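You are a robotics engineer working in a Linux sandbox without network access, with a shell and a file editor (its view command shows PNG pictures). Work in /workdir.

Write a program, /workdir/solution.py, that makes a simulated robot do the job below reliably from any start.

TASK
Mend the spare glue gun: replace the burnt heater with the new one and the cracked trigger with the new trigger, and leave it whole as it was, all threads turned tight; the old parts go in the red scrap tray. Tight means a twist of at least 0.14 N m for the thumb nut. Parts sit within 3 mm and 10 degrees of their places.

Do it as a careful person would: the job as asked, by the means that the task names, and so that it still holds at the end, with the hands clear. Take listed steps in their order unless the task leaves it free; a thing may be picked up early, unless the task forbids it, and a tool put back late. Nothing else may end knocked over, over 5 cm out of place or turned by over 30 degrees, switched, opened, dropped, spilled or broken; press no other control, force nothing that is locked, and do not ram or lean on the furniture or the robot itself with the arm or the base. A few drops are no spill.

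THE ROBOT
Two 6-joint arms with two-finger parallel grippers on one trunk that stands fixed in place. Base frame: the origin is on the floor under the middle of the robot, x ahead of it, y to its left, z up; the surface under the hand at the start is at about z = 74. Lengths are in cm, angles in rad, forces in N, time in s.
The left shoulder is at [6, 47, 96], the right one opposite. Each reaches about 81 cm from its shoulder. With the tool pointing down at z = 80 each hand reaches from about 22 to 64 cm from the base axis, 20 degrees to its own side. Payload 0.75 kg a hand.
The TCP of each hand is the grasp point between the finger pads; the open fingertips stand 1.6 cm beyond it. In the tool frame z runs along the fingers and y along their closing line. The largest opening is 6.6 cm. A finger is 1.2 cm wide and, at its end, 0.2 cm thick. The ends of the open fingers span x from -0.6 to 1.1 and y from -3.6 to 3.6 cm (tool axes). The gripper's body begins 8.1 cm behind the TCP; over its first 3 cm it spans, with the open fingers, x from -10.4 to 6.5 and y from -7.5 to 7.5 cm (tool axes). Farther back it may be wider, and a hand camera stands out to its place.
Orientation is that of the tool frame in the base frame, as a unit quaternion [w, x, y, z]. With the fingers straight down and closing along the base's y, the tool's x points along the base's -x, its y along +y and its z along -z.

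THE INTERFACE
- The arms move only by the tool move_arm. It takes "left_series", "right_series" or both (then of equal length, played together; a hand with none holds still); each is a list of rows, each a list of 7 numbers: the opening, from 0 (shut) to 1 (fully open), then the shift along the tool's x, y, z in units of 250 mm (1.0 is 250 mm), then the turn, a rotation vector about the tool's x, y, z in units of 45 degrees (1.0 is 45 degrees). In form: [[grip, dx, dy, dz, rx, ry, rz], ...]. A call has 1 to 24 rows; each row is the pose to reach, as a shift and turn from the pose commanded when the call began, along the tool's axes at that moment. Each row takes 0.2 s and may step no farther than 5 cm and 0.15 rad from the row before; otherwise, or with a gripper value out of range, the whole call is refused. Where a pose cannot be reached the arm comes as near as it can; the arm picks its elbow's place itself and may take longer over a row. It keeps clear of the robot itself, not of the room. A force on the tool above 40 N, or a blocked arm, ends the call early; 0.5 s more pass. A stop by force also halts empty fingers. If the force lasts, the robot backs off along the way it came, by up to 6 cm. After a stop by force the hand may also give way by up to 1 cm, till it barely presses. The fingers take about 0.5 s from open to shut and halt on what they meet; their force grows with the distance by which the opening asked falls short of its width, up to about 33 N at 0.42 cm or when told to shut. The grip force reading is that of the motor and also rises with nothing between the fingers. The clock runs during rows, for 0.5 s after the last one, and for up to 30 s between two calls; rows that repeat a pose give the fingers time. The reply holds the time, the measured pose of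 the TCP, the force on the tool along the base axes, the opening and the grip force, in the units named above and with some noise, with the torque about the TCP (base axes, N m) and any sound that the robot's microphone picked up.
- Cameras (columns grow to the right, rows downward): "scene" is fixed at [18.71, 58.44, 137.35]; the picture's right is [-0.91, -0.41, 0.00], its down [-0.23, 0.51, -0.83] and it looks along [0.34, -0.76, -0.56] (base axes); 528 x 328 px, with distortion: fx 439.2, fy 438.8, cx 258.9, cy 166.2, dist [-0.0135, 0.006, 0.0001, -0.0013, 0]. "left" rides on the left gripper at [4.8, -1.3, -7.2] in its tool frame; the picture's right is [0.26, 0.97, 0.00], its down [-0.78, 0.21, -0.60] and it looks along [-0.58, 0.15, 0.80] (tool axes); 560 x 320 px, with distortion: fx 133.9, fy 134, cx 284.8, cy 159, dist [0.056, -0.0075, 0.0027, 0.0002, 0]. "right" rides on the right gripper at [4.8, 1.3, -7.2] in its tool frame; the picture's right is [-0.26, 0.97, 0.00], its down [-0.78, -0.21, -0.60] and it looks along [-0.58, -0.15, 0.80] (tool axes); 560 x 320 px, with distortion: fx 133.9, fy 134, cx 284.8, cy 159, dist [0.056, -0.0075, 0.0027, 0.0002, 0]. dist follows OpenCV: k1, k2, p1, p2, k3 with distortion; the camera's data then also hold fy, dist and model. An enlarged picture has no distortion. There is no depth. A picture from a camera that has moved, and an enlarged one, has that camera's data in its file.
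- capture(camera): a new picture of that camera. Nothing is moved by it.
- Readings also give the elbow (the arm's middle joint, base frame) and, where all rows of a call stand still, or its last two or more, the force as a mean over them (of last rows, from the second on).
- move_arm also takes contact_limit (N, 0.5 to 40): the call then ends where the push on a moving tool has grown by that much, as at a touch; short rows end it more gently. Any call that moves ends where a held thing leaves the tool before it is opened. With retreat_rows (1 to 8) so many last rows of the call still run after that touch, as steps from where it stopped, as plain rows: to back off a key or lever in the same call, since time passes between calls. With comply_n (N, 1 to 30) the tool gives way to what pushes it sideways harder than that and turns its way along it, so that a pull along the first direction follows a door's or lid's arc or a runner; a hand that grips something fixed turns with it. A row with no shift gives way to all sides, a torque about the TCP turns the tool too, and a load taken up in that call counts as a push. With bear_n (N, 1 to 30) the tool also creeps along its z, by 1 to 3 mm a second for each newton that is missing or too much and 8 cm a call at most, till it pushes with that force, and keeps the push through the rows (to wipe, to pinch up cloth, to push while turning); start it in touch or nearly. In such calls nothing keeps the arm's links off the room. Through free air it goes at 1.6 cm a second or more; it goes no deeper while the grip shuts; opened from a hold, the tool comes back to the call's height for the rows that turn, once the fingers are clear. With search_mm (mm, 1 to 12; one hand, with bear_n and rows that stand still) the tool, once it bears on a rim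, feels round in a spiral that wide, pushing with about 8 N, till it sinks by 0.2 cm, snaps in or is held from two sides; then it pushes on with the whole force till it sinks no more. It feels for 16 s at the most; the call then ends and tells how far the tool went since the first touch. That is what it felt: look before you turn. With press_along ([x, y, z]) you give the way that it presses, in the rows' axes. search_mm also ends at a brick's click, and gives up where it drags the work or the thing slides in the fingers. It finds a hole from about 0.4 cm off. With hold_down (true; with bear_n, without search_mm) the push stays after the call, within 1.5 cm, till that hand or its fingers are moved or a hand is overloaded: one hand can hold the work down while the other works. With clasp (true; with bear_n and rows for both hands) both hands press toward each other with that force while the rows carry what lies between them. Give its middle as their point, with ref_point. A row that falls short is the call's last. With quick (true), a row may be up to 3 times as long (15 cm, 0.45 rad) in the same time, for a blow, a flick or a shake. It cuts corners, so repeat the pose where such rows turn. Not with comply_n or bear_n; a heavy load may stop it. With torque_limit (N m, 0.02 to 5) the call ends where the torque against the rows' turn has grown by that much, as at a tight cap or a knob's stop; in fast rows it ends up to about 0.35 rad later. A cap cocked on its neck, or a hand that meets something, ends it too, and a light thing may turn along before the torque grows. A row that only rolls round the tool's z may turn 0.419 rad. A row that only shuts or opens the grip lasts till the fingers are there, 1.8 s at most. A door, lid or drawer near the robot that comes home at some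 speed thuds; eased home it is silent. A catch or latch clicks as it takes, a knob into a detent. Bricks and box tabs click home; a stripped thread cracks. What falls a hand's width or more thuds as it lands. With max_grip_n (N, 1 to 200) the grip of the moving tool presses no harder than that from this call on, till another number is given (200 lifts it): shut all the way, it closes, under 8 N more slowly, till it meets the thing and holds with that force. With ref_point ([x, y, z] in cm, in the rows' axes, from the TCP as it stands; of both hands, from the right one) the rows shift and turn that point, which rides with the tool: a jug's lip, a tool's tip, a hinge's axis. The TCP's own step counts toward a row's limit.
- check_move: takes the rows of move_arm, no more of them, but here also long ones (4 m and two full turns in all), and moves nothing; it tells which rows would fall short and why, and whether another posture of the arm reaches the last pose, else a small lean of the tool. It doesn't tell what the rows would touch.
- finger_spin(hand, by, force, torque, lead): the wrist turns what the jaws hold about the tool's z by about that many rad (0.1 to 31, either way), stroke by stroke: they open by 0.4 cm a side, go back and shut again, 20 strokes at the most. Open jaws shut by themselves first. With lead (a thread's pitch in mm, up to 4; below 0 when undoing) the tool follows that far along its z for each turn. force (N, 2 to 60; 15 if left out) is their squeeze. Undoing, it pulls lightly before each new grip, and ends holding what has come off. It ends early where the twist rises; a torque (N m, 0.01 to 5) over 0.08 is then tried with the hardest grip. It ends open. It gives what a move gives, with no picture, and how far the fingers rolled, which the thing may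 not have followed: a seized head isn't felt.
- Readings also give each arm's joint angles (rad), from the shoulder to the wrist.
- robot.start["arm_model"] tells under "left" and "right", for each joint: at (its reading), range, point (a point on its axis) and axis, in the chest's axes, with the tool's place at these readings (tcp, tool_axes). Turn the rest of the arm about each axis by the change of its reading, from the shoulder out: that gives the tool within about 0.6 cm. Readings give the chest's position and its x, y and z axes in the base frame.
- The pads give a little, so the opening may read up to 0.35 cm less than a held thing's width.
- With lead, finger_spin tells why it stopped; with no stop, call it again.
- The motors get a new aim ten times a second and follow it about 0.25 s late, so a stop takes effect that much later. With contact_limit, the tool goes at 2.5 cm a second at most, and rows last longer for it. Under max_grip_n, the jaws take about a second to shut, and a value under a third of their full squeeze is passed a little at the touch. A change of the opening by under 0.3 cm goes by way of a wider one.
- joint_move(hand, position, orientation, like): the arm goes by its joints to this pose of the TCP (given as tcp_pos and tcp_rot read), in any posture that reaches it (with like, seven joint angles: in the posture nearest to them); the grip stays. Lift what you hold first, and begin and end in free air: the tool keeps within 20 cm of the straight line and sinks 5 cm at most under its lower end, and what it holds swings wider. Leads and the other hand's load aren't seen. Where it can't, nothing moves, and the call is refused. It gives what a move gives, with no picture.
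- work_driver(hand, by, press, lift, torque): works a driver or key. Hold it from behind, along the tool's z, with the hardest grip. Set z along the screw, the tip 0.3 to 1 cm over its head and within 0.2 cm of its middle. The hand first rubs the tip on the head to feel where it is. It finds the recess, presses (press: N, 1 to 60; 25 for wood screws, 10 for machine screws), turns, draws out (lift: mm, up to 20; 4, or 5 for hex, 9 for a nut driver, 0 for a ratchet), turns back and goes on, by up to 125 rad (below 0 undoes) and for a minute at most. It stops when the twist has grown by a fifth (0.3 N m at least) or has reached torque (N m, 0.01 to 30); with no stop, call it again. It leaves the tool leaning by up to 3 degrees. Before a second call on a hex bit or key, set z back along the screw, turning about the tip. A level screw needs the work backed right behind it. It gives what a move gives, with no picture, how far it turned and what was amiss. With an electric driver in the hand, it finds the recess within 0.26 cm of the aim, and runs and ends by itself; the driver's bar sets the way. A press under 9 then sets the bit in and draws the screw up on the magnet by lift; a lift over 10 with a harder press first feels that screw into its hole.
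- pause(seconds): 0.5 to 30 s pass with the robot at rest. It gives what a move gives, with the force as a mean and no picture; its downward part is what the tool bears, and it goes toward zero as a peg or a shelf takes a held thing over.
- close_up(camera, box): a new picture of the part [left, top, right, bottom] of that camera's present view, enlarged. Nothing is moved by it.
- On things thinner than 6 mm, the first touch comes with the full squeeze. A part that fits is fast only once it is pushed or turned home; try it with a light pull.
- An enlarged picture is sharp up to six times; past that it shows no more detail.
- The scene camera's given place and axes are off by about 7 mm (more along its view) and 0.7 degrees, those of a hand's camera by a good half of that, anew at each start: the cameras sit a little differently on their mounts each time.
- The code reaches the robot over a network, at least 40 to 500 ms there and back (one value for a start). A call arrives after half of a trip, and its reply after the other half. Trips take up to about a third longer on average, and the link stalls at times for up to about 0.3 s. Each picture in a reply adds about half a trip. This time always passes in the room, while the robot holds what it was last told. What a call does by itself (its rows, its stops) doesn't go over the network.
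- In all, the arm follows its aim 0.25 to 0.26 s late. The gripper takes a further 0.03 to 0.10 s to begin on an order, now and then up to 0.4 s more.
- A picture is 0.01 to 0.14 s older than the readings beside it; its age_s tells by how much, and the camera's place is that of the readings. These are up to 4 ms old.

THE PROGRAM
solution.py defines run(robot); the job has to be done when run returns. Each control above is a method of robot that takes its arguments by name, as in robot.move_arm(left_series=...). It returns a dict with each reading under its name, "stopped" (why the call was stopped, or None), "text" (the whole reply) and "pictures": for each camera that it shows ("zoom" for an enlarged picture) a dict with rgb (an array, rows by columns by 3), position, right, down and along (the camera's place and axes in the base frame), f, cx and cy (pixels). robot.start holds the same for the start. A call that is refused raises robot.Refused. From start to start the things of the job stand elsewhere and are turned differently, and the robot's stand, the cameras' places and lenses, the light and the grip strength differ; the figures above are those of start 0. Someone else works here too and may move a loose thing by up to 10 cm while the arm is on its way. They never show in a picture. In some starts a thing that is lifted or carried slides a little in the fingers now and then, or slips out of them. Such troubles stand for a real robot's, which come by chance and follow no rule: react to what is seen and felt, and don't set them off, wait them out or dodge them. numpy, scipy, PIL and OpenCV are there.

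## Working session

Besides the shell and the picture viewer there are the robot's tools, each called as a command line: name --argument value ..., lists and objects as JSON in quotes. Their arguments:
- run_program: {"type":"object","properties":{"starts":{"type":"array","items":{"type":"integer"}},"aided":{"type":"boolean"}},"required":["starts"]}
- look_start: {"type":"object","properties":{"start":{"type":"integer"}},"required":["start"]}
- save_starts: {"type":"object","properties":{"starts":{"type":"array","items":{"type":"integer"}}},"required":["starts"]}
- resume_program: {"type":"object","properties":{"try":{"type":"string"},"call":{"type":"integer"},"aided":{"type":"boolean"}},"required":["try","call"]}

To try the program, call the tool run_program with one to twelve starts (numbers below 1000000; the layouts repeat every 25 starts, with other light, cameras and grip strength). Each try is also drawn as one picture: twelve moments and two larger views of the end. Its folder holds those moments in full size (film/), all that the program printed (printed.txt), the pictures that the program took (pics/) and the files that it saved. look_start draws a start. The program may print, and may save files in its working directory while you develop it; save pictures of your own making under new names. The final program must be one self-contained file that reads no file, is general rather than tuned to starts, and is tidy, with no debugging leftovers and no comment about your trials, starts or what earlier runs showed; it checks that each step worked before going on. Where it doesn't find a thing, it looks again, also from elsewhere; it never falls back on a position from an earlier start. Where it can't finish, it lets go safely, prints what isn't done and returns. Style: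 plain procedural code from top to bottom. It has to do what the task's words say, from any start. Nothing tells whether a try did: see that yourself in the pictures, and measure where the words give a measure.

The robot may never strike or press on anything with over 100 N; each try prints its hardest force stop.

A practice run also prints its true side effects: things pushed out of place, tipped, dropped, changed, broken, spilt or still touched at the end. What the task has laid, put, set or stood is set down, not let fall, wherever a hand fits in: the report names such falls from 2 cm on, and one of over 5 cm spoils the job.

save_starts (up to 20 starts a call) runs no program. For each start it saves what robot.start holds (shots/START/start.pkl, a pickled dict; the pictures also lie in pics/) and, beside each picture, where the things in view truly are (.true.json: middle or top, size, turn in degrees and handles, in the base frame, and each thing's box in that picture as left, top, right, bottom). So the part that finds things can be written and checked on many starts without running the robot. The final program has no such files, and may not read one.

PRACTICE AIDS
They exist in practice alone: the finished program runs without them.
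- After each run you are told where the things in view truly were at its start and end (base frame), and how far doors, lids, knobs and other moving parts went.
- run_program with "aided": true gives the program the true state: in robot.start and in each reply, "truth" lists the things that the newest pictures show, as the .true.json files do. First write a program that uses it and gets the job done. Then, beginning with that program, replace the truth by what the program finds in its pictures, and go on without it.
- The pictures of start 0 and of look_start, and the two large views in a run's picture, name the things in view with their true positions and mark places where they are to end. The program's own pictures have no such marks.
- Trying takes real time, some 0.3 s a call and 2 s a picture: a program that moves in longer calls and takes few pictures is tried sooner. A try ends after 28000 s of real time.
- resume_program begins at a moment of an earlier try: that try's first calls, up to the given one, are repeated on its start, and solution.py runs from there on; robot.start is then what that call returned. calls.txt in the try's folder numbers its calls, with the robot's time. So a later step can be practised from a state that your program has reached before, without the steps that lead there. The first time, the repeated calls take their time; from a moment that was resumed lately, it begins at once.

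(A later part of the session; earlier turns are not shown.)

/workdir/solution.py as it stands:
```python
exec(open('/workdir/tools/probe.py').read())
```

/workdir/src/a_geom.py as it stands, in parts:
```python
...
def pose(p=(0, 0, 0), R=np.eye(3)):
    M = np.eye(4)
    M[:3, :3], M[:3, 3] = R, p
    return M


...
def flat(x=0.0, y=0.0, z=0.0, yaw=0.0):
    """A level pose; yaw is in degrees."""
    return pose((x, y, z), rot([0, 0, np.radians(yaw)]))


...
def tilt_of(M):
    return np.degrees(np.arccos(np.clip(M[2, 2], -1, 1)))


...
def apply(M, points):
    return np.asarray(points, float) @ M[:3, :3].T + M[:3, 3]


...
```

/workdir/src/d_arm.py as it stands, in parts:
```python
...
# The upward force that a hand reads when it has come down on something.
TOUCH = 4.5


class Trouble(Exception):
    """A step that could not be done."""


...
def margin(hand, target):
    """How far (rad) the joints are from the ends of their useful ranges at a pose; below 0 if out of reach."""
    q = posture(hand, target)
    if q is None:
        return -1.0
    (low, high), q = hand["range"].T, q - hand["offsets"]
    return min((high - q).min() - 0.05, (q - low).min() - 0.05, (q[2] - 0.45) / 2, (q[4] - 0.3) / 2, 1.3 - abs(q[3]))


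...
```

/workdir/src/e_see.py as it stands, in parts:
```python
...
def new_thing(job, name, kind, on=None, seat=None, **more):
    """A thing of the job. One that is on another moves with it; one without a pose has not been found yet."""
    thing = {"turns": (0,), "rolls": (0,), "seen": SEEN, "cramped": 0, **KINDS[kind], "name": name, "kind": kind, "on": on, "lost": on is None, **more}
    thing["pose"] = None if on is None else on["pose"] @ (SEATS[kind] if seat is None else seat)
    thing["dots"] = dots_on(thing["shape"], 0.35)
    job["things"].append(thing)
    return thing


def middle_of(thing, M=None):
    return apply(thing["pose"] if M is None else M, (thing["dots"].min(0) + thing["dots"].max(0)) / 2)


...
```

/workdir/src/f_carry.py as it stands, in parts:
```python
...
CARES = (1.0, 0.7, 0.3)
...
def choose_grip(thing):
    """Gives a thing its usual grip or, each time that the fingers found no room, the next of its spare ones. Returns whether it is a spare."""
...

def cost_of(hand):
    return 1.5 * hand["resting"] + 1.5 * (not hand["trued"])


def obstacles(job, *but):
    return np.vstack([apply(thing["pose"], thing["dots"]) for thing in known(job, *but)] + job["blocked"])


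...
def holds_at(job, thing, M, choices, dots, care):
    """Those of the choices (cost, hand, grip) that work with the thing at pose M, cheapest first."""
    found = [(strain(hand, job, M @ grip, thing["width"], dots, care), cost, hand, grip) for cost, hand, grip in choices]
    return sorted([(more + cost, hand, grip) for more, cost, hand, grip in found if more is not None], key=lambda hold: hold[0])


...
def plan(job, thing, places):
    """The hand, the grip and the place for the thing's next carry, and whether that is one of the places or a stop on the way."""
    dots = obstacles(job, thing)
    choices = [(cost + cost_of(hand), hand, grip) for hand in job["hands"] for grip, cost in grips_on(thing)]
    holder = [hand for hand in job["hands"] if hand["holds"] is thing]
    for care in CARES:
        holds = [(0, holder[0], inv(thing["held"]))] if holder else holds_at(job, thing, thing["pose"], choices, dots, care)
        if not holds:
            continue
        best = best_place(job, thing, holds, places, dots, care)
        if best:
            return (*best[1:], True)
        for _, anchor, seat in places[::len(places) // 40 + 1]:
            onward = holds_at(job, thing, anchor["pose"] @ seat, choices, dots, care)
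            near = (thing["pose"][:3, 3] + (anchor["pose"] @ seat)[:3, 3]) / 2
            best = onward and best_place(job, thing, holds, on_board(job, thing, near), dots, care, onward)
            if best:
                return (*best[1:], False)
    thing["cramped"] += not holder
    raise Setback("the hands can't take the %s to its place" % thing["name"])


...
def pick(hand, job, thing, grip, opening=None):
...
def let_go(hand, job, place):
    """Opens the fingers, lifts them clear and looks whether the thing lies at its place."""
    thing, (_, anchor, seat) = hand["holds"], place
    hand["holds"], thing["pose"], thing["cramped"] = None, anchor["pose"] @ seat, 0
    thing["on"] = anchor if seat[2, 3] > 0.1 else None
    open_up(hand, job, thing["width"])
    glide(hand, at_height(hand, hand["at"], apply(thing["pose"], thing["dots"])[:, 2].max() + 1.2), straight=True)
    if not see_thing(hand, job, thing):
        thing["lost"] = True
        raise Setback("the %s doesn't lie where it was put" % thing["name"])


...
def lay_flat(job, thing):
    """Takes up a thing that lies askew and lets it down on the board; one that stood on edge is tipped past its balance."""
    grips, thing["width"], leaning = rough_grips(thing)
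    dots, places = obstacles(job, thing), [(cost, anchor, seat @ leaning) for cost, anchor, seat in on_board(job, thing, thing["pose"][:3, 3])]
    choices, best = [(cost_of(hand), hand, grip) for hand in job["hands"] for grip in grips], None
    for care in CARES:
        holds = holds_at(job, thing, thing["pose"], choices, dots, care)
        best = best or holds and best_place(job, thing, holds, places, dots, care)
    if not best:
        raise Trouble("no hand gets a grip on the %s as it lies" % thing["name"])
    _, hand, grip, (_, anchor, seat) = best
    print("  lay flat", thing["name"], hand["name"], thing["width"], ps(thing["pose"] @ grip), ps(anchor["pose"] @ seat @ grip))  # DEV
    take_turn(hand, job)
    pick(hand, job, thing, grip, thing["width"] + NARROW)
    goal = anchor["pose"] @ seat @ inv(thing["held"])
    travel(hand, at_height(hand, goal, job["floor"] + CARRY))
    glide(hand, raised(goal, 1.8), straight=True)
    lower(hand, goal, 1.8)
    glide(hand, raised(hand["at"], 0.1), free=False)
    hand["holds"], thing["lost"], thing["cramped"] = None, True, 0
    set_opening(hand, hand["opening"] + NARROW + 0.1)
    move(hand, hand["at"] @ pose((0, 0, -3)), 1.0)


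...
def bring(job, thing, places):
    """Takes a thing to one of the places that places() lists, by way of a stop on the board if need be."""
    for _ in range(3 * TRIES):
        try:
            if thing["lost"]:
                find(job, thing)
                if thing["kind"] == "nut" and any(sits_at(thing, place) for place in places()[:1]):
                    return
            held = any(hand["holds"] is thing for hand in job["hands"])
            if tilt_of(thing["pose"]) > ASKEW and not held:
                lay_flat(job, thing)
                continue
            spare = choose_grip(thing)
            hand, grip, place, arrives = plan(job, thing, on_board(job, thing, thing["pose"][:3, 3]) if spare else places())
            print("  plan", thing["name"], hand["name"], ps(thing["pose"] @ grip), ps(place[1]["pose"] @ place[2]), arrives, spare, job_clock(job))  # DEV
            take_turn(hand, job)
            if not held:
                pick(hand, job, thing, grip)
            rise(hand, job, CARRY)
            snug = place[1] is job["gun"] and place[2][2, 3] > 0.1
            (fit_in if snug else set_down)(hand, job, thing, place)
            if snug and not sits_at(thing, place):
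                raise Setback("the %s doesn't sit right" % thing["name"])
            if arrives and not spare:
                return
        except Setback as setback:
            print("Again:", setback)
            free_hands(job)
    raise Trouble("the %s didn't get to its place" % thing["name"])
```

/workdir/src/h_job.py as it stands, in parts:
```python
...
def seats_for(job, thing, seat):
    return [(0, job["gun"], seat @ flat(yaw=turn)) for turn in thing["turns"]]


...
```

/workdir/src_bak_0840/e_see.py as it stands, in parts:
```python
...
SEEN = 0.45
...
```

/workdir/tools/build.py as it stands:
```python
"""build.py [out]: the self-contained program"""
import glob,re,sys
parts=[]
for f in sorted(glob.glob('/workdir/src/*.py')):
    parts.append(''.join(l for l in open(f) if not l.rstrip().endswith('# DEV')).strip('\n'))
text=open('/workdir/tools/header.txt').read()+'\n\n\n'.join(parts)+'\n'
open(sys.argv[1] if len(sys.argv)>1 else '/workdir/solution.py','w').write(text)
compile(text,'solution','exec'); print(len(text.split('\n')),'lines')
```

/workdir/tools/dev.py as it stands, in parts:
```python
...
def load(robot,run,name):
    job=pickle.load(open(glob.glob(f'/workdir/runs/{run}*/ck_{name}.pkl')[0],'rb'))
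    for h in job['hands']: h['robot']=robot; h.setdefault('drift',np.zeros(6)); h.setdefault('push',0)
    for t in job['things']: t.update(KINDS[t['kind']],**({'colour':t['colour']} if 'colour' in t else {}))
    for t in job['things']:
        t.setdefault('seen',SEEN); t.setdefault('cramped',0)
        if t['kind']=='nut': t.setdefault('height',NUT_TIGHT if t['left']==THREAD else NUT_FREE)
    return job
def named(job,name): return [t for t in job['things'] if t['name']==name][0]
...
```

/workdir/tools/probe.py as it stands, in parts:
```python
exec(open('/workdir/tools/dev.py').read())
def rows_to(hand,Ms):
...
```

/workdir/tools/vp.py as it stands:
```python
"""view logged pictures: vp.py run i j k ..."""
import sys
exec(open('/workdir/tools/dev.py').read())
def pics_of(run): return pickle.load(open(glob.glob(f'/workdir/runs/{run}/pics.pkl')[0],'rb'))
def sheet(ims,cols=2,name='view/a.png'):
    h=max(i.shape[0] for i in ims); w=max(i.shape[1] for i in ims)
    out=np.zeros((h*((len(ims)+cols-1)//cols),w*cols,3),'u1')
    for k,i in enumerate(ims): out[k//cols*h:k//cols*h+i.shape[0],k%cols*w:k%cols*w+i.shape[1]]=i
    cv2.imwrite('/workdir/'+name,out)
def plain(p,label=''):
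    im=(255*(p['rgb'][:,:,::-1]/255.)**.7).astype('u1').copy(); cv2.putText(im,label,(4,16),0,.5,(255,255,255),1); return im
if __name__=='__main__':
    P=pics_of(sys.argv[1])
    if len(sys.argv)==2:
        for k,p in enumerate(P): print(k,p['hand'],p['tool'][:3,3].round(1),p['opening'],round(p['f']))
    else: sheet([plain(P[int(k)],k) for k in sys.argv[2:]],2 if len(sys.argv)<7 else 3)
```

```bash
cd /workdir; python3 - <<'E'
import re
p='src/d_arm.py'; s=open(p).read()
s=s.replace('''TOUCH = 4.5

''','''TOUCH = 4.5
# How far ahead and how high the robot's own front beam stands, and the points of a hand that stand out most.
BEAM = (17.3, 82.5)
BULGES = [(x, side * y, z) for x, y, z in ((-11.5, 3.5, -8.1), (7.2, 3.5, -6.8), (1.0, 7.2, -4.0)) for side in (1, -1)]

''',1)
s=s.replace('''    """How far (rad) the joints are from the ends of their useful ranges at a pose; below 0 if out of reach."""''','''    """How far (rad) the joints are from the ends of their useful ranges at a pose; below 0 if out of reach or close to the robot's beam."""''')
s=s.replace('''    return min((high - q).min() - 0.05, (q - low).min() - 0.05, (q[2] - 0.45) / 2, (q[4] - 0.3) / 2, 1.3 - abs(q[3]))''','''    off_beam = (apply(target, BULGES)[:, ::2] - BEAM).max(1).min()
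    return min((high - q).min() - 0.05, (q - low).min() - 0.05, (q[2] - 0.45) / 2, (q[4] - 0.3) / 2, 1.3 - abs(q[3]), (off_beam - 1.2) / 25)''')
open(p,'w').write(s)
p='src/f_carry.py'; s=open(p).read()
s=s.replace('''def cost_of(hand):''','''def failed_twice(thing, hand, grip):
    """Whether a hand has twice tried in vain to take a thing with much the same grip."""
    return sum(name == hand["name"] and np.abs(other - grip)[:3, :3].max() < 0.15 for name, other in thing["tried"]) > 1


def cost_of(hand):''')
s=s.replace('''        holds = [(0, holder[0], inv(thing["held"]))] if holder else holds_at(job, thing, thing["pose"], choices, dots, care)
        if not holds:''','''        open_to = [choice for choice in choices if care == CARES[-1] or not failed_twice(thing, *choice[1:])]
        holds = [(0, holder[0], inv(thing["held"]))] if holder else holds_at(job, thing, thing["pose"], open_to, dots, care)
        if not holds:''')
s=s.replace('''            if not held:
                pick(hand, job, thing, grip)
''','''            if not held:
                thing["tried"] += ((hand["name"], grip),)
                pick(hand, job, thing, grip)
''')
s=s.replace('''hand["holds"], thing["pose"], thing["cramped"] = None, anchor["pose"] @ seat, 0''','''hand["holds"], thing["pose"], thing["cramped"], thing["tried"] = None, anchor["pose"] @ seat, 0, ()''')
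s=s.replace('''hand["holds"], thing["lost"], thing["cramped"] = None, True, 0''','''hand["holds"], thing["lost"], thing["cramped"], thing["tried"] = None, True, 0, ()''')
open(p,'w').write(s)
p='src/e_see.py'; s=open(p).read()
s=s.replace('''"seen": SEEN, "cramped": 0, **KINDS[kind], "name": name, "kind": kind, "on": on, "lost": on is None, **more}''','''"seen": SEEN, "cramped": 0, "tried": (), **KINDS[kind],
             "name": name, "kind": kind, "on": on, "lost": on is None, **more}''')
open(p,'w').write(s)
p='tools/dev.py'; s=open(p).read()
s=s.replace("t.setdefault('cramped',0)","t.setdefault('cramped',0); t.setdefault('tried',())")
open(p,'w').write(s)
E
ls -t tools | head -50; grep -l "plan(" tools/*.py
```

```text
dev.py
probe.py
t_x.py
__pycache__
t_link5.py
t_creep.py
t_nut.py
t_off.py
t_tray.py
header.txt
build.py
t_edge.py
t_flat.py
cal.py
vl.py
vp.py
m_parts2.py
raw.py
sol_020.py
t_search.py
m_body.py
m_parts.py
old_job.py
dev0.py
m_cover.py
ba.py
common.py
mont.py
lay2.py
lay.py
tools/t_link5.py
tools/t_x.py
```

```bash
cd /workdir; cat > tools/t_beam.py <<'E'
__name__='t'; exec(open('/workdir/tools/vp.py').read())
class R:
    start=None; Refused=Exception
rng=np.random.default_rng(int(sys.argv[1]))
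job=load(R(),'040_start233','06')
res={}
for name in ('new trigger','new heater','link'):
    th=named(job,name); keep=th['pose'].copy(); z=keep[2,3]
    for k in range(14):
        x,y,yaw=rng.uniform(25,33),rng.uniform(-22,14),rng.uniform(0,360)
        th['pose']=flat(x,y,z,yaw)@pose(-np.r_[middle_of(th,np.eye(4))[:2],0])
        if cKDTree(obstacles(job,th)[:,:2]).query(apply(th['pose'],th['dots'])[:,:2])[0].min()<2: continue
        out=[]
        for beam in ((17.3,82.5),(0,0)):
            BEAM=beam; th['cramped']=0; choose_grip(th); t=time.time()
            try:
                h,g,p,a=plan(job,th,seats_for(job,th,SEATS[th['kind']])); out.append((h['name'],round(180-tilt_of(th['pose']@g)),a,round(time.time()-t,1)))
            except Setback as e: out.append('NONE')
        print(name,round(x),round(y),round(yaw),out,'' if out[0][:3]==out[1][:3] else '<<<',flush=True)
    th['pose']=keep
E
(timeout 500 python3 tools/t_beam.py 1 > /tmp/o1 2>&1 &) ; timeout 500 python3 tools/t_beam.py 2 > /tmp/o2 2>&1; sleep 5; cat /tmp/o1 /tmp/o2 | grep -c .; grep -h "<<<\|NONE\|Error" /tmp/o1 /tmp/o2
```

```text
25
new heater 33 -17 174 [('right', 31, True, 0.0), ('right', 26, True, 0.0)] <<<
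link 25 -13 152 [('right', 0, False, 1.3), ('left', 21, True, 0.1)] <<<
link 26 -13 275 [('right', 8, False, 1.2), ('left', 21, True, 0.1)] <<<
link 25 -8 132 [('right', 0, False, 1.3), ('left', 21, True, 0.1)] <<<
```

```bash
cd /workdir; python3 tools/build.py sol_v2.py; printf "exec(open('/workdir/tools/dev.py').read())\nrun=full\n" > solution.py
```

```text
1889 lines
```

run_program --starts '[245,246,247,248,249]'

```text
start 245: the program ran to its end; ended at 1370 s after 746 calls; force stops 0; side effects: none; picture: runs/045_start245/film.png
truly, at the start (base frame, cm): new heater middle [59.4, -29.0, 75.4], turned 138.0 degrees; new trigger middle [48.2, -13.7, 76.2], turned -55.0 degrees; glue gun cover middle [43.2, -0.7, 77.3], turned -90.0 degrees; thumb nut middle [49.4, -1.5, 78.7], turned -90.0 degrees; thumb nut middle [38.8, -6.2, 78.7], turned -90.0 degrees; burnt heater middle [48.2, 4.4, 76.5], turned -90.0 degrees; cracked trigger middle [43.2, -1.6, 76.4], turned -90.0 degrees; red scrap tray top [33.5, -28.5, 75.6], turned 90.0 degrees; red scrap tray middle [33.5, -28.5, 76.4], turned -90.0 degrees; beige project board middle [40.5, 0.0, 75.0], turned -90.0 degrees; glue gun body middle [43.2, -0.8, 77.1], turned -90.0 degrees; glue gun leaflet middle [71.6, 4.4, 87.3], turned -93.0 degrees
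truly, at the end (base frame, cm): new trigger middle [43.2, -1.5, 76.4], turned -93.0 degrees; glue gun cover middle [43.3, -0.7, 77.3], turned -91.0 degrees; thumb nut middle [49.4, -1.5, 78.7], turned 1.0 degrees; thumb nut middle [38.8, -6.1, 78.7], turned 95.0 degrees; burnt heater middle [34.3, -24.8, 76.6], turned 0.0 degrees; cracked trigger middle [35.7, -31.9, 76.6], turned -91.0 degrees; red scrap tray top [33.6, -28.4, 75.6], turned 90.0 degrees; red scrap tray middle [33.6, -28.4, 76.4], turned -90.0 degrees
 left 1570 1664
   gun [42.96 -0.46 75.17] rv[ -0.   -0.  -90.7] 0.99
   nut [38.44 -5.86 78.5 ] 3.327 0.66
   stroke [ 0.18 -0.06] [ 0.2  -0.29] 1.83 4.2 1268.8
   left 1275 1361
   gun [42.91 -0.5  75.17] rv[ -0.    0.  -90.7] 0.98
   nut [38.4  -5.89 78.42] 3.252 0.66
   stroke [0.09 0.02] [0.01 0.01] 1.9 -0.6 1279.3
   left 980 1024
   gun [43.01 -0.57 75.16] rv[  0.    0.  -91.6] 0.99
   nut [38.41 -5.89 78.36] 3.198 0.69
   stroke [0.12 0.05] [0.02 0.03] 1.85 -0.5 1288.3
   left 685 779
   gun [42.97 -0.56 75.15] rv[  0.    0.  -91.2] 0.98
   nut [38.41 -5.92 78.28] 3.128 0.64
   stroke [0.09 0.14] [0.04 0.09] 1.78 1.1 1297.6
   left 390 465
   gun [42.9  -0.57 75.15] rv[  0.    0.1 -91.1] 0.64
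   nut [38.35 -5.94 78.18] 3.03 0.73
   stroke [0.19 0.15] [0.13 0.14] 1.89 0.7 1304.2
   left 285 213
   gun [42.87 -0.57 75.17] rv[  0.    0.1 -90.4] 0.66
   nut [38.38 -5.99 78.15] 2.985 0.79
   stroke [0.06 0.06] [0.07 0.02] 1.78 7.1 1312.9
   step 41 0.02 1.78 [0.04 0.01] -1.4
   step 28 0.02 1.78 [0.02 0.01] -1.6
   step 15 -0.02 1.78 [0.03 0.02] -2.9
   step 2 0.0 1.78 [0.05 0.  ] 4.2
   step -11 0.01 1.78 [ 0.04 -0.01] 2.9
   step -24 0.01 1.78 [ 0.04 -0.01] 2.5
   step -37 0.0 1.78 [ 0.05 -0.04] 1.9
   step -50 0.0 1.78 [ 0.07 -0.05] 1.6
   step -60 0.03 1.78 [ 0.08 -0.03] 1.6
   twist 0.02 1324.2
   gun [42.93 -0.52 75.18] rv[  0.1   0.1 -90.9] 0.63
   nut [38.39 -5.91 78.11] 2.944 0.77
   stroke [ 0.19 -0.13] [ 0.04 -0.12] 1.87 8.4 1332.3
   step 41 0.0 1.87 [ 0.03 -0.01] -0.4
   step 28 0.03 1.87 [ 0.03 -0.02] -0.9
   step 15 0.0 1.87 [ 0.04 -0.02] -3.0
   step 2 0.0 1.87 [ 0.03 -0.  ] -0.7
   step -11 0.03 1.87 [ 0.02 -0.  ] -0.6
   step -24 0.02 1.87 [ 0.08 -0.05] 2.8
   step -37 0.0 1.87 [ 0.04 -0.05] 2.4
   step -50 0.01 1.87 [ 0.03 -0.06] 1.1
   step -60 0.02 1.87 [ 0.03 -0.05] 1.5
   twist 0.03 1343.5
   gun [42.94 -0.45 75.19] rv[  0.    0.1 -91.1] 0.62
   nut [38.39 -5.82 78.1 ] 2.917 0.74
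   stroke [ 0.18 -0.2 ] [ 0.09 -0.21] 1.87 7.2 1351.5
   step 41 0.04 1.87 [ 0.04 -0.12] -2.4
   step 28 0.06 1.87 [ 0.05 -0.11] -1.9
   step 15 0.1 1.86 [ 0.06 -0.11] -2.5
   step 2 0.07 1.75 [ 0.06 -0.1 ] -3.1
   step -11 0.15 1.74 [ 0.06 -0.06] -2.2
   step -17 0.2 1.74 [ 0.06 -0.1 ] 1.1
   step -23 0.26 1.75 [ 0.06 -0.1 ] -2.5
   step -29 0.27 1.75 [ 0.05 -0.06] -2.8
   twist 0.26 1361.2
   gun [42.94 -0.5  75.2 ] rv[ -0.    0.  -91.1] 0.71
   nut [38.39 -5.86 78.16] 2.96 0.64
## checkpoint 00 at call 744, t=1365.4
   next:   
The glue gun is mended.

start 246: the program ran to its end; ended at 1153 s after 750 calls; force stops 0; side effects: none; picture: runs/045_start246/film.png
truly, at the start (base frame, cm): new heater middle [29.6, -7.4, 76.2], turned -115.0 degrees; new trigger middle [42.8, -15.5, 76.2], turned 12.0 degrees; glue gun cover middle [43.3, -0.7, 77.3], turned -90.0 degrees; thumb nut middle [49.4, -1.5, 78.7], turned -90.0 degrees; thumb nut middle [38.8, -6.2, 78.7], turned -90.0 degrees; cracked trigger middle [43.2, -1.6, 76.4], turned -90.0 degrees; red scrap tray top [33.5, -28.5, 75.6], turned 90.0 degrees; red scrap tray middle [33.5, -28.5, 76.4], turned -90.0 degrees; glue gun body middle [43.3, -0.7, 77.1], turned -90.0 degrees; beige project board middle [40.5, 0.0, 75.0], turned -90.0 degrees; glue gun leaflet middle [72.8, -5.6, 87.3], turned -85.0 degrees
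truly, at the end (base frame, cm): new heater middle [48.2, 4.3, 76.5], turned -91.0 degrees; new trigger middle [43.1, -1.4, 76.4], turned -96.0 degrees; glue gun cover middle [43.3, -0.7, 77.3], turned -91.0 degrees; thumb nut middle [49.4, -1.6, 78.7], turned 25.0 degrees; thumb nut middle [38.7, -6.1, 78.7], turned 121.0 degrees; burnt heater middle [34.2, -24.9, 76.6], turned 0.0 degrees; cracked trigger middle [35.7, -31.9, 76.6], turned -90.0 degrees; red scrap tray top [33.5, -28.5, 75.6], turned 90.0 degrees; red scrap tray middle [33.5, -28.5, 76.4], turned -90.0 degrees
[ 0.13 -0.14] [ 0.07 -0.26] 1.93 4.4 1060.9
   left 1275 1518
   gun [43.46 -0.36 75.22] rv[  0.    0.  -90.4] 0.99
   nut [38.97 -5.78 78.55] 3.328 0.63
   stroke [ 0.04 -0.03] [ 0.23 -0.04] 1.89 3.5 1071.3
   left 980 1160
   gun [43.43 -0.28 75.21] rv[  0.    0.  -90.5] 0.99
   nut [38.93 -5.69 78.48] 3.267 0.65
   stroke [0.11 0.12] [0.19 0.09] 1.78 -0.2 1080.5
   left 685 884
   gun [43.45 -0.33 75.21] rv[ -0.    0.  -90.9] 0.99
   nut [38.91 -5.71 78.41] 3.196 0.65
   stroke [0.08 0.17] [0.12 0.13] 1.89 0.1 1089.8
   left 390 566
   gun [43.41 -0.32 75.21] rv[  0.1   0.1 -91. ] 0.66
   nut [38.86 -5.69 78.27] 3.064 0.65
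   stroke [0.1  0.16] [0.01 0.2 ] 1.78 0.0 1096.4
   left 285 160
   gun [43.36 -0.28 75.21] rv[  0.1   0.2 -90.9] 0.69
   nut [38.82 -5.67 78.21] 3.009 0.69
   stroke [ 0.06 -0.03] [ 0.08 -0.15] 1.89 2.3 1104.9
   step 41 -0.03 1.89 [ 0.06 -0.06] -2.2
   step 28 0.02 1.89 [ 0.05 -0.07] -2.5
   step 15 0.0 1.89 [ 0.04 -0.04] -2.2
   step 2 -0.04 1.89 [ 0.03 -0.07] -1.6
   step -11 -0.02 1.89 [ 0.07 -0.05] -3.2
   step -24 0.03 1.89 [ 0.11 -0.07] 1.0
   step -37 0.01 1.89 [ 0.11 -0.08] -0.1
   step -50 -0.02 1.89 [ 0.09 -0.07] 0.1
   step -60 0.0 1.89 [ 0.09 -0.08] -0.2
   twist 0.02 1113.6
   gun [43.34 -0.34 75.23] rv[  0.1   0.2 -90.4] 0.65
   nut [38.85 -5.77 78.19] 2.974 0.67
   stroke [ 0.07 -0.11] [ 0.13 -0.01] 1.9 2.8 1120.6
   step 41 0.0 1.85 [ 0.09 -0.01] -2.0
   step 28 -0.01 1.85 [ 0.01 -0.03] -3.1
   step 15 0.02 1.84 [0.02 0.01] -4.3
   step 2 0.01 1.84 [0.04 0.  ] -4.4
   step -11 0.04 1.77 [ 0.06 -0.05] 1.3
   step -24 0.0 1.77 [ 0.04 -0.05] -1.0
   step -37 0.03 1.77 [ 0.09 -0.05] 0.6
   step -50 0.01 1.77 [ 0.05 -0.05] 0.6
   step -60 0.02 1.77 [ 0.03 -0.05] 0.7
   twist 0.03 1129.3
   gun [43.34 -0.34 75.22] rv[  0.1   0.1 -90.4] 0.65
   nut [38.86 -5.77 78.15] 2.943 0.68
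   stroke [ 0.13 -0.  ] [0.07 0.02] 1.85 3.7 1136.4
   step 41 0.04 1.85 [0. 0.] -3.0
   step 28 0.0 1.85 [ 0.05 -0.  ] -2.7
   step 15 0.11 1.85 [ 0.08 -0.  ] -2.5
   step 2 0.17 1.85 [ 0.12 -0.  ] -2.4
   step -4 0.19 1.85 [0.12 0.02] -0.3
   step -10 0.18 1.89 [0.15 0.02] 2.0
   step -16 0.2 1.88 [0.13 0.02] 0.2
   step -22 0.12 1.88 [0.19 0.01] 1.1
   step -28 0.0 1.83 [0.12 0.  ] 1.9
   step -41 0.24 1.8 [0.14 0.  ] 0.5
   step -47 0.28 1.8 [ 0.15 -0.  ] 1.7
   twist 0.24 1146.5
   gun [43.39 -0.31 75.22] rv[ -0.    0.  -90.9] 0.65
   nut [38.86 -5.68 78.15] 2.926 0.58
## checkpoint 00 at call 748, t=1149.5
   next:   
The glue gun is mended.

start 247: the program ran to its end; ended at 1250 s after 709 calls; force stops 0; side effects: none; picture: runs/045_start247/film.png
truly, at the start (base frame, cm): new heater middle [33.2, -12.3, 76.2], turned 178.0 degrees; new trigger middle [49.5, -28.1, 76.2], turned 82.0 degrees; glue gun cover middle [43.3, -0.7, 77.3], turned -90.0 degrees; thumb nut middle [49.4, -1.5, 78.7], turned -90.0 degrees; thumb nut middle [38.8, -6.2, 78.7], turned -90.0 degrees; burnt heater middle [48.2, 4.4, 76.5], turned -90.0 degrees; cracked trigger middle [43.2, -1.6, 76.4], turned -90.0 degrees; red scrap tray top [33.5, -28.5, 75.6], turned 90.0 degrees; beige project board middle [40.5, 0.0, 75.0], turned -90.0 degrees; glue gun body middle [43.3, -0.7, 77.1], turned -90.0 degrees; red scrap tray middle [33.5, -28.5, 76.4], turned -90.0 degrees; glue gun leaflet middle [71.6, -5.5, 87.3], turned -85.0 degrees
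truly, at the end (base frame, cm): new heater middle [48.2, 4.7, 76.5], turned -89.0 degrees; new trigger middle [43.2, -1.5, 76.4], turned -88.0 degrees; glue gun cover middle [43.3, -0.6, 77.3], turned -89.0 degrees; thumb nut middle [49.4, -1.3, 79.1], turned -171.0 degrees; thumb nut middle [50.8, -13.8, 75.8], turned 131.0 degrees; burnt heater middle [34.2, -25.0, 76.6], turned 0.0 degrees; cracked trigger middle [35.5, -32.0, 76.6], turned -89.0 degrees; red scrap tray top [33.6, -28.5, 75.6], turned 90.0 degrees; glue gun body middle [43.3, -0.6, 77.1], turned -89.0 degrees; beige project board middle [40.5, 0.0, 75.0], turned -90.0 degrees; glue gun leaflet middle [71.6, -5.5, 87.3], turned -85.0 degrees; red scrap tray middle [33.6, -28.5, 76.4], turned -90.0 degrees
0.1  0.2 18.4] 0.61 level [-0.03  0.01  0.17] 0.64 loose [-0.04 -0.02  0.21] rv[-1.8 -0.1 -1.9] 0.63
   gripped upper nut 1.79 [-0.03  0.    0.06] [-0.07  0.02 -0.09] [0.58 0.89 1.16 0.28 1.16 1.21]
   load [-0.08 -0.04 -0.  ] rv[ 0.   0.  -0.1] 0.68 loose [ 0.02 -0.02  0.2 ] rv[-0.2  0.9 -0.3] 0.76
   gun [45.25 -1.72 75.21] rv[ -0.   0. -91.] 0.71
   load [-0. -0. -0.] rv[-0.   0.   0.1] 0.7 loose [-0.06 -0.02  0.16] rv[-0.1  0.3 -0.3] 0.75
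   gun [45.26 -1.74 75.24] rv[ -0.    0.  -90.9] 0.7
   lower [-0.    0.03  0.38] ([-0.02, 0.03, 0.48], 0.5) ([0.09, 0.15, 0.4], 3.6) ([0.12, 0.14, 0.36], 6.7)
   load [-0.    0.01 -0.  ] rv[ 0. -0.  0.] 0.69 loose [-0.07 -0.02  0.16] rv[-0.1  0.1 -0.2] 0.75
   gun [45.37 -1.61 75.24] rv[ -0.1   0.  -90.9] 0.72
   lower [0.04 0.01 0.12] ([-0.05, 0.12, 0.44], 5.1) ([0.08, 0.23, 0.42], 3.2) ([0.14, 0.29, 0.36], 9.2)
   load [ 0.01 -0.02 -0.  ] rv[-0.  -0.1 -0.1] 0.64 loose [-0.07 -0.03  0.07] rv[-0.1 -5.5  0.1] 0.72
   gun [45.36 -1.59 75.22] rv[ -0.1   0.  -90.8] 0.71
   lower [ 0.03 -0.1  -0.15] ([0.05, -0.12, 0.31], 1.6) ([0.05, -0.01, 0.19], 7.0)
   load [0.02 0.01 0.  ] rv[ 0.  -0.1  0.1] 0.56 loose [-0.03  0.01 -0.04] rv[ 0.1 -8.   0.2] 0.71
   gun [45.44 -1.53 75.23] rv[ -0.    0.  -90.7] 0.73
   lower [-0.   -0.04  0.01] ([0.04, -0.0, 0.35], 1.1) ([-0.04, -0.02, -0.04], 3.8) ([0.05, -0.01, -0.07], 7.2)
   gun [45.36 -1.6  75.17] rv[ -0.1   0.  -90.5] 0.73
   see upper nut [0.81 6.12 3.42] rv[ -0.  -0. -60.] 0.72 level [ 0.01 -0.01 -0.12] 0.75 loose [ 0.03  0.   -0.1 ] rv[ 0.4 -1.2 -0.8] 0.73
   gun [45.36 -1.53 75.25] rv[  0.   0. -91.] 0.85
   nut [51.5  -2.38 78.6 ] 3.353 0.6
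   gun [45.4  -1.5  75.31] rv[  0.1   0.  -90.5] 0.93
   nut [51.54 -2.31 78.66] 3.346 0.74
   stroke [ 0.08 -0.16] [ 0.18 -0.53] 1.83 1.4 1212.4
   left 2045 1746
   gun [45.4  -1.28 75.53] rv[  0.2   0.  -89.9] 0.77
   nut [51.54 -2.02 78.89] 3.355 0.77
   stroke [0.03 0.01] [ 0.36 -0.81] 1.81 0.2 1230.3
   left 1930 1782
   gun [45.1  -0.93 75.51] rv[ -0.   -0.  -90.3] 0.41
   nut [51.24 -1.72 78.93] 3.421 0.34
   stroke [ 0.13 -0.12] [ 0.92 -0.9 ] 1.82 1.0 1245.5
   left 1815 2079
Again: a place is out of the right hand's reach
Again: a place is out of the right hand's reach
Again: a place is out of the right hand's reach
Again: a place is out of the right hand's reach
Stopped: a place is out of the right hand's reach.
The hands aren't clear: a place is out of the right hand's reach.
Not done: do up the upper nut, do up the lower nut

start 248: the program ran to its end; ended at 1108 s after 701 calls; force stops 0; side effects: none; picture: runs/045_start248/film.png
truly, at the start (base frame, cm): new heater middle [51.0, -30.6, 76.2], turned 81.0 degrees; new trigger middle [41.9, -13.7, 76.2], turned 86.0 degrees; glue gun cover middle [43.3, -0.7, 77.3], turned -90.0 degrees; thumb nut middle [49.4, -1.5, 78.7], turned -90.0 degrees; thumb nut middle [38.8, -6.2, 78.7], turned -90.0 degrees; burnt heater middle [48.2, 4.4, 76.5], turned -90.0 degrees; cracked trigger middle [43.2, -1.6, 76.4], turned -90.0 degrees; red scrap tray top [33.5, -28.5, 75.6], turned 90.0 degrees; beige project board middle [40.5, 0.0, 75.0], turned -90.0 degrees; glue gun body middle [43.3, -0.7, 77.1], turned -90.0 degrees; red scrap tray middle [33.5, -28.5, 76.4], turned -90.0 degrees; glue gun leaflet middle [70.3, -3.8, 87.3], turned -88.0 degrees
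truly, at the end (base frame, cm): new heater middle [48.3, 4.3, 76.5], turned -91.0 degrees; new trigger middle [43.2, -1.6, 76.4], turned -90.0 degrees; glue gun cover middle [43.2, -0.7, 77.3], turned -91.0 degrees; thumb nut middle [49.4, -1.6, 78.7], turned 12.0 degrees; thumb nut middle [38.7, -6.1, 78.7], turned 127.0 degrees; burnt heater middle [34.2, -25.0, 76.6], turned 0.0 degrees; cracked trigger middle [35.6, -31.7, 76.6], turned -91.0 degrees; red scrap tray top [33.5, -28.5, 75.6], turned 90.0 degrees; red scrap tray middle [33.5, -28.5, 76.4], turned -90.0 degrees
24
   gun [42.68 -0.07 75.18] rv[ -0.   -0.  -90.8] 0.98
   nut [38.16 -5.46 78.5 ] 3.316 0.59
   stroke [0.12 0.12] [ 0.05 -0.01] 1.95 6.9 1011.9
   left 1275 1305
   gun [42.68 -0.07 75.17] rv[  0.    0.  -90.8] 0.99
   nut [38.16 -5.46 78.4 ] 3.234 0.61
   stroke [0.2  0.05] [0.09 0.07] 1.79 0.1 1020.3
   left 980 934
   gun [42.61 -0.2  75.16] rv[  0.    0.  -90.3] 0.99
   nut [38.14 -5.63 78.34] 3.181 0.6
   stroke [0.11 0.11] [0.17 0.11] 1.84 0.8 1029.8
   left 685 697
   gun [42.61 -0.18 75.18] rv[ -0.   -0.  -90.8] 0.98
   nut [38.08 -5.57 78.27] 3.092 0.6
   stroke [ 0.07 -0.14] [ 0.05 -0.14] 1.88 0.5 1039.5
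   left 390 297
   gun [42.69 -0.04 75.16] rv[  0.1   0.1 -91.1] 0.53
   nut [38.14 -5.41 78.21] 3.058 0.66
   stroke [ 0.06 -0.17] [ 0.05 -0.12] 1.78 1.2 1046.5
   left 285 332
   gun [42.64 -0.05 75.16] rv[  0.1   0.1 -91. ] 0.6
   nut [38.09 -5.42 78.17] 3.015 0.73
   stroke [0.09 0.15] [0.1  0.17] 1.89 3.7 1056.2
   step 41 0.0 1.89 [0.05 0.03] -1.3
   step 28 -0.04 1.89 [0.04 0.05] -2.4
   step 15 0.04 1.89 [0.06 0.  ] 4.3
   step 2 0.03 1.89 [ 0.1  -0.01] 2.0
   step -11 0.06 1.89 [ 0.14 -0.01] -0.5
   step -24 0.0 1.89 [0.18 0.01] 1.3
   step -37 0.02 1.89 [ 0.15 -0.  ] 1.4
   step -50 0.02 1.89 [ 0.14 -0.01] 0.6
   step -60 0.06 1.89 [ 0.12 -0.02] 1.0
   twist 0.06 1065.4
   gun [42.58 -0.02 75.17] rv[  0.1   0.1 -90.7] 0.59
   nut [38.07 -5.43 78.13] 2.966 0.73
   stroke [0.13 0.13] [0.14 0.11] 1.83 4.3 1072.6
   step 41 -0.01 1.82 [0.07 0.01] -4.5
   step 28 0.03 1.79 [0.06 0.01] -3.4
   step 15 -0.02 1.79 [0.11 0.02] -3.2
   step 2 0.01 1.79 [ 0.14 -0.02] -3.9
   step -11 0.03 1.79 [0.15 0.02] -0.3
   step -24 0.01 1.79 [ 0.24 -0.04] 0.1
   step -37 0.02 1.78 [ 0.23 -0.05] 1.6
   step -50 0.03 1.78 [ 0.22 -0.05] 1.2
   step -60 0.03 1.78 [ 0.19 -0.06] 0.5
   twist 0.03 1081.9
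   gun [42.6  -0.09 75.18] rv[  0.    0.1 -90.6] 0.59
   nut [38.09 -5.5  78.12] 2.947 0.69
   stroke [0.08 0.04] [0.07 0.02] 1.87 10.3 1091.1
   step 41 0.04 1.86 [0.07 0.01] -0.8
   step 28 0.02 1.86 [ 0.05 -0.  ] -0.6
   step 15 0.1 1.86 [0.05 0.  ] -1.4
   step 2 0.21 1.87 [0.04 0.  ] -3.9
   step -4 0.2 1.89 [ 0. -0.] 1.1
   step -10 0.24 1.9 [0.04 0.01] -2.1
   step -16 0.1 1.9 [0.1  0.03] 0.3
   step -29 -0.04 1.82 [ 0.07 -0.03] 5.8
   step -42 0.26 1.81 [ 0.03 -0.06] 5.4
   twist 0.24 1100.0
   gun [42.67 -0.1  75.17] rv[ -0.   0. -91.] 0.65
   nut [38.12 -5.48 78.16] 2.985 0.63
## checkpoint 00 at call 699, t=1103.4
   next:   
The glue gun is mended.

start 249: the program ran to its end; ended at 853 s after 490 calls; force stops 0; side effects: none; picture: runs/045_start249/film.png
truly, at the start (base frame, cm): new heater middle [52.9, -20.2, 76.2], turned -100.0 degrees; new trigger middle [31.3, -10.5, 76.2], turned -67.0 degrees; glue gun cover middle [43.3, -0.7, 77.3], turned -90.0 degrees; thumb nut middle [49.4, -1.5, 78.7], turned -90.0 degrees; thumb nut middle [38.8, -6.2, 78.7], turned -90.0 degrees; burnt heater middle [48.2, 4.4, 76.5], turned -90.0 degrees; cracked trigger middle [43.2, -1.6, 76.4], turned -90.0 degrees; red scrap tray top [33.5, -28.5, 75.6], turned 90.0 degrees; beige project board middle [40.5, 0.0, 75.0], turned -90.0 degrees; glue gun body middle [43.3, -0.7, 77.1], turned -90.0 degrees; red scrap tray middle [33.5, -28.5, 76.4], turned -90.0 degrees; glue gun leaflet middle [68.8, -10.8, 87.3], turned -91.0 degrees
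truly, at the end (base frame, cm): new heater middle [48.1, 4.6, 76.5], turned -89.0 degrees; new trigger middle [43.2, -1.5, 76.4], turned -89.0 degrees; glue gun cover middle [43.3, -0.6, 77.3], turned -89.0 degrees; thumb nut middle [49.5, -1.3, 78.7], turned -5.0 degrees; thumb nut middle [48.5, -15.9, 75.8], turned -124.0 degrees; burnt heater middle [34.3, -25.0, 76.6], turned 0.0 degrees; cracked trigger middle [35.9, -31.8, 76.6], turned -90.0 degrees; red scrap tray top [33.5, -28.5, 75.6], turned 90.0 degrees; red scrap tray middle [33.5, -28.5, 76.4], turned -90.0 degrees
e [ 0.16 -0.19  0.  ] rv[0.1 0.2 0.4] 0.87
   gun [43.96 -1.51 75.2 ] rv[  0.    0.  -90.8] 0.9
   load [-0. -0.  0.] rv[ 0.   0.2 -0. ] 0.85 loose [-0.01  0.    0.02] rv[0.3 0.  0. ] 0.85
   lower [-0.03  0.06  0.18] ([0.03, -0.06, 2.33], 1.3) ([0.05, -0.03, 1.92], 0.7) ([0.06, -0.01, 1.58], 1.5) ([0.04, -0.03, 1.17], 1.6) ([0.0, -0.09, 0.66], 0.9) ([-0.02, -0.14, 0.25], 1.0) ([0.05, -0.02, -0.01], 2.6) ([0.08, 0.03, -0.09], 11.1)
   gun [44.02 -1.5  75.19] rv[ -0.   -0.  -90.9] 0.83
   see cover [0.  0.  1.3] rv[ 0.1 -0.1  0. ] 0.84 level [ 0.    0.   -0.01] 0.85 loose [ 0.    0.01 -0.02] rv[ 0.2 -0.1 -0. ] 0.85
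## checkpoint 02 at call 431, t=760.4
   next: do up upper nut 
  plan upper nut right [ 45.05 -13.16  76.76] rv[-145.   -90.7  -18.9] [50.16 -2.34 78.62] rv[-0.  -0.  59.1] True False 760.4
   see upper nut [10.97  1.51 -0.39] rv[ -0.1   0.1 154.6] 0.62 level [-0.    0.01 -0.1 ] 0.63 loose [-0.05 -0.01 -0.08] rv[-1.4  2.4  1.6] 0.63
   gripped upper nut 1.8 [-0.02 -0.02  0.08] [0.01 0.09 0.13] [0.67 0.7  1.56 0.19 0.65 2.56]
   load [-0.06  0.    0.  ] rv[0.  0.  0.1] 0.67 loose [-0.03  0.   -0.07] rv[-0. -1.  0.] 0.68
   gun [43.9  -1.52 75.21] rv[ -0.    0.  -90.6] 0.77
   load [0.   0.01 0.  ] rv[-0. -0.  0.] 0.68 loose [-0.01  0.    0.02] rv[-0.1 -1.7 -0.4] 0.71
   gun [43.98 -1.51 75.21] rv[ -0.    0.  -90.7] 0.76
   lower [ 0.   -0.02  0.03] ([-0.05, -0.07, 0.29], 0.6) ([-0.01, -0.05, -0.18], 1.0) ([0.03, 0.01, -0.32], 2.5) ([0.05, 0.02, -0.84], 0.9)
   gun [43.97 -1.48 75.15] rv[ -0.1   0.  -90.3] 0.74
   see upper nut [0.76 6.34 3.42] rv[  0.   -0.  149.8] 0.5 level [-0.12  0.09 -0.65] 0.62 loose [ 0.02  0.04 -0.49] rv[-0.5 -6.2 -1.7] 0.67
   gun [43.93 -1.39 75.2 ] rv[ -0.    0.  -90.5] 0.84
   nut [50.14 -2.26 77.96] 3.42 0.2
Again: the upper nut isn't on its stud
   inspect upper nut [50.17 -2.28 77.79] rv[ 1.6 -1.5 36.5] 2 0.66
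   gun [44.01 -1.43 75.21] rv[ -0.    0.  -90.9] 0.82
   nut [50.23 -2.37 77.8 ] 3.42 0.21
Again: the upper nut isn't on its stud
   inspect upper nut [50.14 -2.28 77.86] rv[ 0.7 -1.2 11.8] 1 0.68
   gun [44.   -1.38 75.23] rv[ -0.    0.1 -90.9] 0.82
   nut [50.11 -2.24 77.88] 3.42 0.21
Again: the upper nut isn't on its stud
   inspect upper nut [50.2  -2.28 77.73] rv[ 1.2 -1.4 13.4] 2 0.68
   gun [44.02 -1.41 75.21] rv[ -0.    0.1 -90.8] 0.82
   nut [50.21 -2.31 77.71] 3.42 0.22
Again: the upper nut isn't on its stud
Stopped: the upper nut isn't on its stud.
Not done: do up the upper nut, do up the lower nut
```

```bash
cd /workdir; grep -n "Again\|Stopped" runs/045_start24[5-9]/printed.txt | cut -c1-200; sed -n '/checkpoint 02/,$p' runs/045_start247/printed.txt | cut -c1-260
```

```text
runs/045_start245/printed.txt:187:Again: the fingers don't get round the new heater
runs/045_start245/printed.txt:191:Again: the fingers didn't close on the new heater
runs/045_start245/printed.txt:195:Again: the fingers didn't close on the new heater
runs/045_start245/printed.txt:199:Again: the fingers didn't close on the new heater
runs/045_start245/printed.txt:228:Again: the link isn't where it was
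runs/045_start245/printed.txt:246:Again: the cover slipped out of the fingers
runs/045_start246/printed.txt:178:Again: the fingers closed too high or too low on the cracked trigger
runs/045_start247/printed.txt:173:Again: the burnt heater slipped out of the fingers
runs/045_start247/printed.txt:257:Again: the link doesn't go into its seat
runs/045_start247/printed.txt:271:Again: the fingers closed too high or too low on the cover
runs/045_start247/printed.txt:316:Again: a place is out of the right hand's reach
runs/045_start247/printed.txt:317:Again: a place is out of the right hand's reach
runs/045_start247/printed.txt:318:Again: a place is out of the right hand's reach
runs/045_start247/printed.txt:319:Again: a place is out of the right hand's reach
runs/045_start247/printed.txt:320:Stopped: a place is out of the right hand's reach.
runs/045_start249/printed.txt:93:Again: the fingers missed the upper nut
runs/045_start249/printed.txt:243:Again: the upper nut isn't on its stud
runs/045_start249/printed.txt:247:Again: the upper nut isn't on its stud
runs/045_start249/printed.txt:251:Again: the upper nut isn't on its stud
runs/045_start249/printed.txt:255:Again: the upper nut isn't on its stud
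runs/045_start249/printed.txt:256:Stopped: the upper nut isn't on its stud.
## checkpoint 02 at call 624, t=1117.3
   next: do up upper nut 
  plan upper nut right [ 47.02 -13.6   77.13] rv[ -52.4 -157.2   -6.9] [51.45 -2.61 78.6 ] rv[  -0.1   -0.1 -151.1] True False 1117.3
   see upper nut [11.5   1.41  0.1 ] rv[ 0.1  0.2 18.4] 0.61 level [-0.03  0.01  0.17] 0.64 loose [-0.04 -0.02  0.21] rv[-1.8 -0.1 -1.9] 0.63
   gripped upper nut 1.79 [-0.03  0.    0.06] [-0.07  0.02 -0.09] [0.58 0.89 1.16 0.28 1.16 1.21]
   load [-0.08 -0.04 -0.  ] rv[ 0.   0.  -0.1] 0.68 loose [ 0.02 -0.02  0.2 ] rv[-0.2  0.9 -0.3] 0.76
   gun [45.25 -1.72 75.21] rv[ -0.   0. -91.] 0.71
   load [-0. -0. -0.] rv[-0.   0.   0.1] 0.7 loose [-0.06 -0.02  0.16] rv[-0.1  0.3 -0.3] 0.75
   gun [45.26 -1.74 75.24] rv[ -0.    0.  -90.9] 0.7
   lower [-0.    0.03  0.38] ([-0.02, 0.03, 0.48], 0.5) ([0.09, 0.15, 0.4], 3.6) ([0.12, 0.14, 0.36], 6.7)
   load [-0.    0.01 -0.  ] rv[ 0. -0.  0.] 0.69 loose [-0.07 -0.02  0.16] rv[-0.1  0.1 -0.2] 0.75
   gun [45.37 -1.61 75.24] rv[ -0.1   0.  -90.9] 0.72
   lower [0.04 0.01 0.12] ([-0.05, 0.12, 0.44], 5.1) ([0.08, 0.23, 0.42], 3.2) ([0.14, 0.29, 0.36], 9.2)
   load [ 0.01 -0.02 -0.  ] rv[-0.  -0.1 -0.1] 0.64 loose [-0.07 -0.03  0.07] rv[-0.1 -5.5  0.1] 0.72
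   gun [45.36 -1.59 75.22] rv[ -0.1   0.  -90.8] 0.71
   lower [ 0.03 -0.1  -0.15] ([0.05, -0.12, 0.31], 1.6) ([0.05, -0.01, 0.19], 7.0)
   load [0.02 0.01 0.  ] rv[ 0.  -0.1  0.1] 0.56 loose [-0.03  0.01 -0.04] rv[ 0.1 -8.   0.2] 0.71
   gun [45.44 -1.53 75.23] rv[ -0.    0.  -90.7] 0.73
   lower [-0.   -0.04  0.01] ([0.04, -0.0, 0.35], 1.1) ([-0.04, -0.02, -0.04], 3.8) ([0.05, -0.01, -0.07], 7.2)
   gun [45.36 -1.6  75.17] rv[ -0.1   0.  -90.5] 0.73
   see upper nut [0.81 6.12 3.42] rv[ -0.  -0. -60.] 0.72 level [ 0.01 -0.01 -0.12] 0.75 loose [ 0.03  0.   -0.1 ] rv[ 0.4 -1.2 -0.8] 0.73
   gun [45.36 -1.53 75.25] rv[  0.   0. -91.] 0.85
   nut [51.5  -2.38 78.6 ] 3.353 0.6
   gun [45.4  -1.5  75.31] rv[  0.1   0.  -90.5] 0.93
   nut [51.54 -2.31 78.66] 3.346 0.74
   stroke [ 0.08 -0.16] [ 0.18 -0.53] 1.83 1.4 1212.4
   left 2045 1746
   gun [45.4  -1.28 75.53] rv[  0.2   0.  -89.9] 0.77
   nut [51.54 -2.02 78.89] 3.355 0.77
   stroke [0.03 0.01] [ 0.36 -0.81] 1.81 0.2 1230.3
   left 1930 1782
   gun [45.1  -0.93 75.51] rv[ -0.   -0.  -90.3] 0.41
   nut [51.24 -1.72 78.93] 3.421 0.34
   stroke [ 0.13 -0.12] [ 0.92 -0.9 ] 1.82 1.0 1245.5
   left 1815 2079
Again: a place is out of the right hand's reach
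Again: a place is out of the right hand's reach
Again: a place is out of the right hand's reach
Again: a place is out of the right hand's reach
Stopped: a place is out of the right hand's reach.
The hands aren't clear: a place is out of the right hand's reach.
Not done: do up the upper nut, do up the lower nut
```

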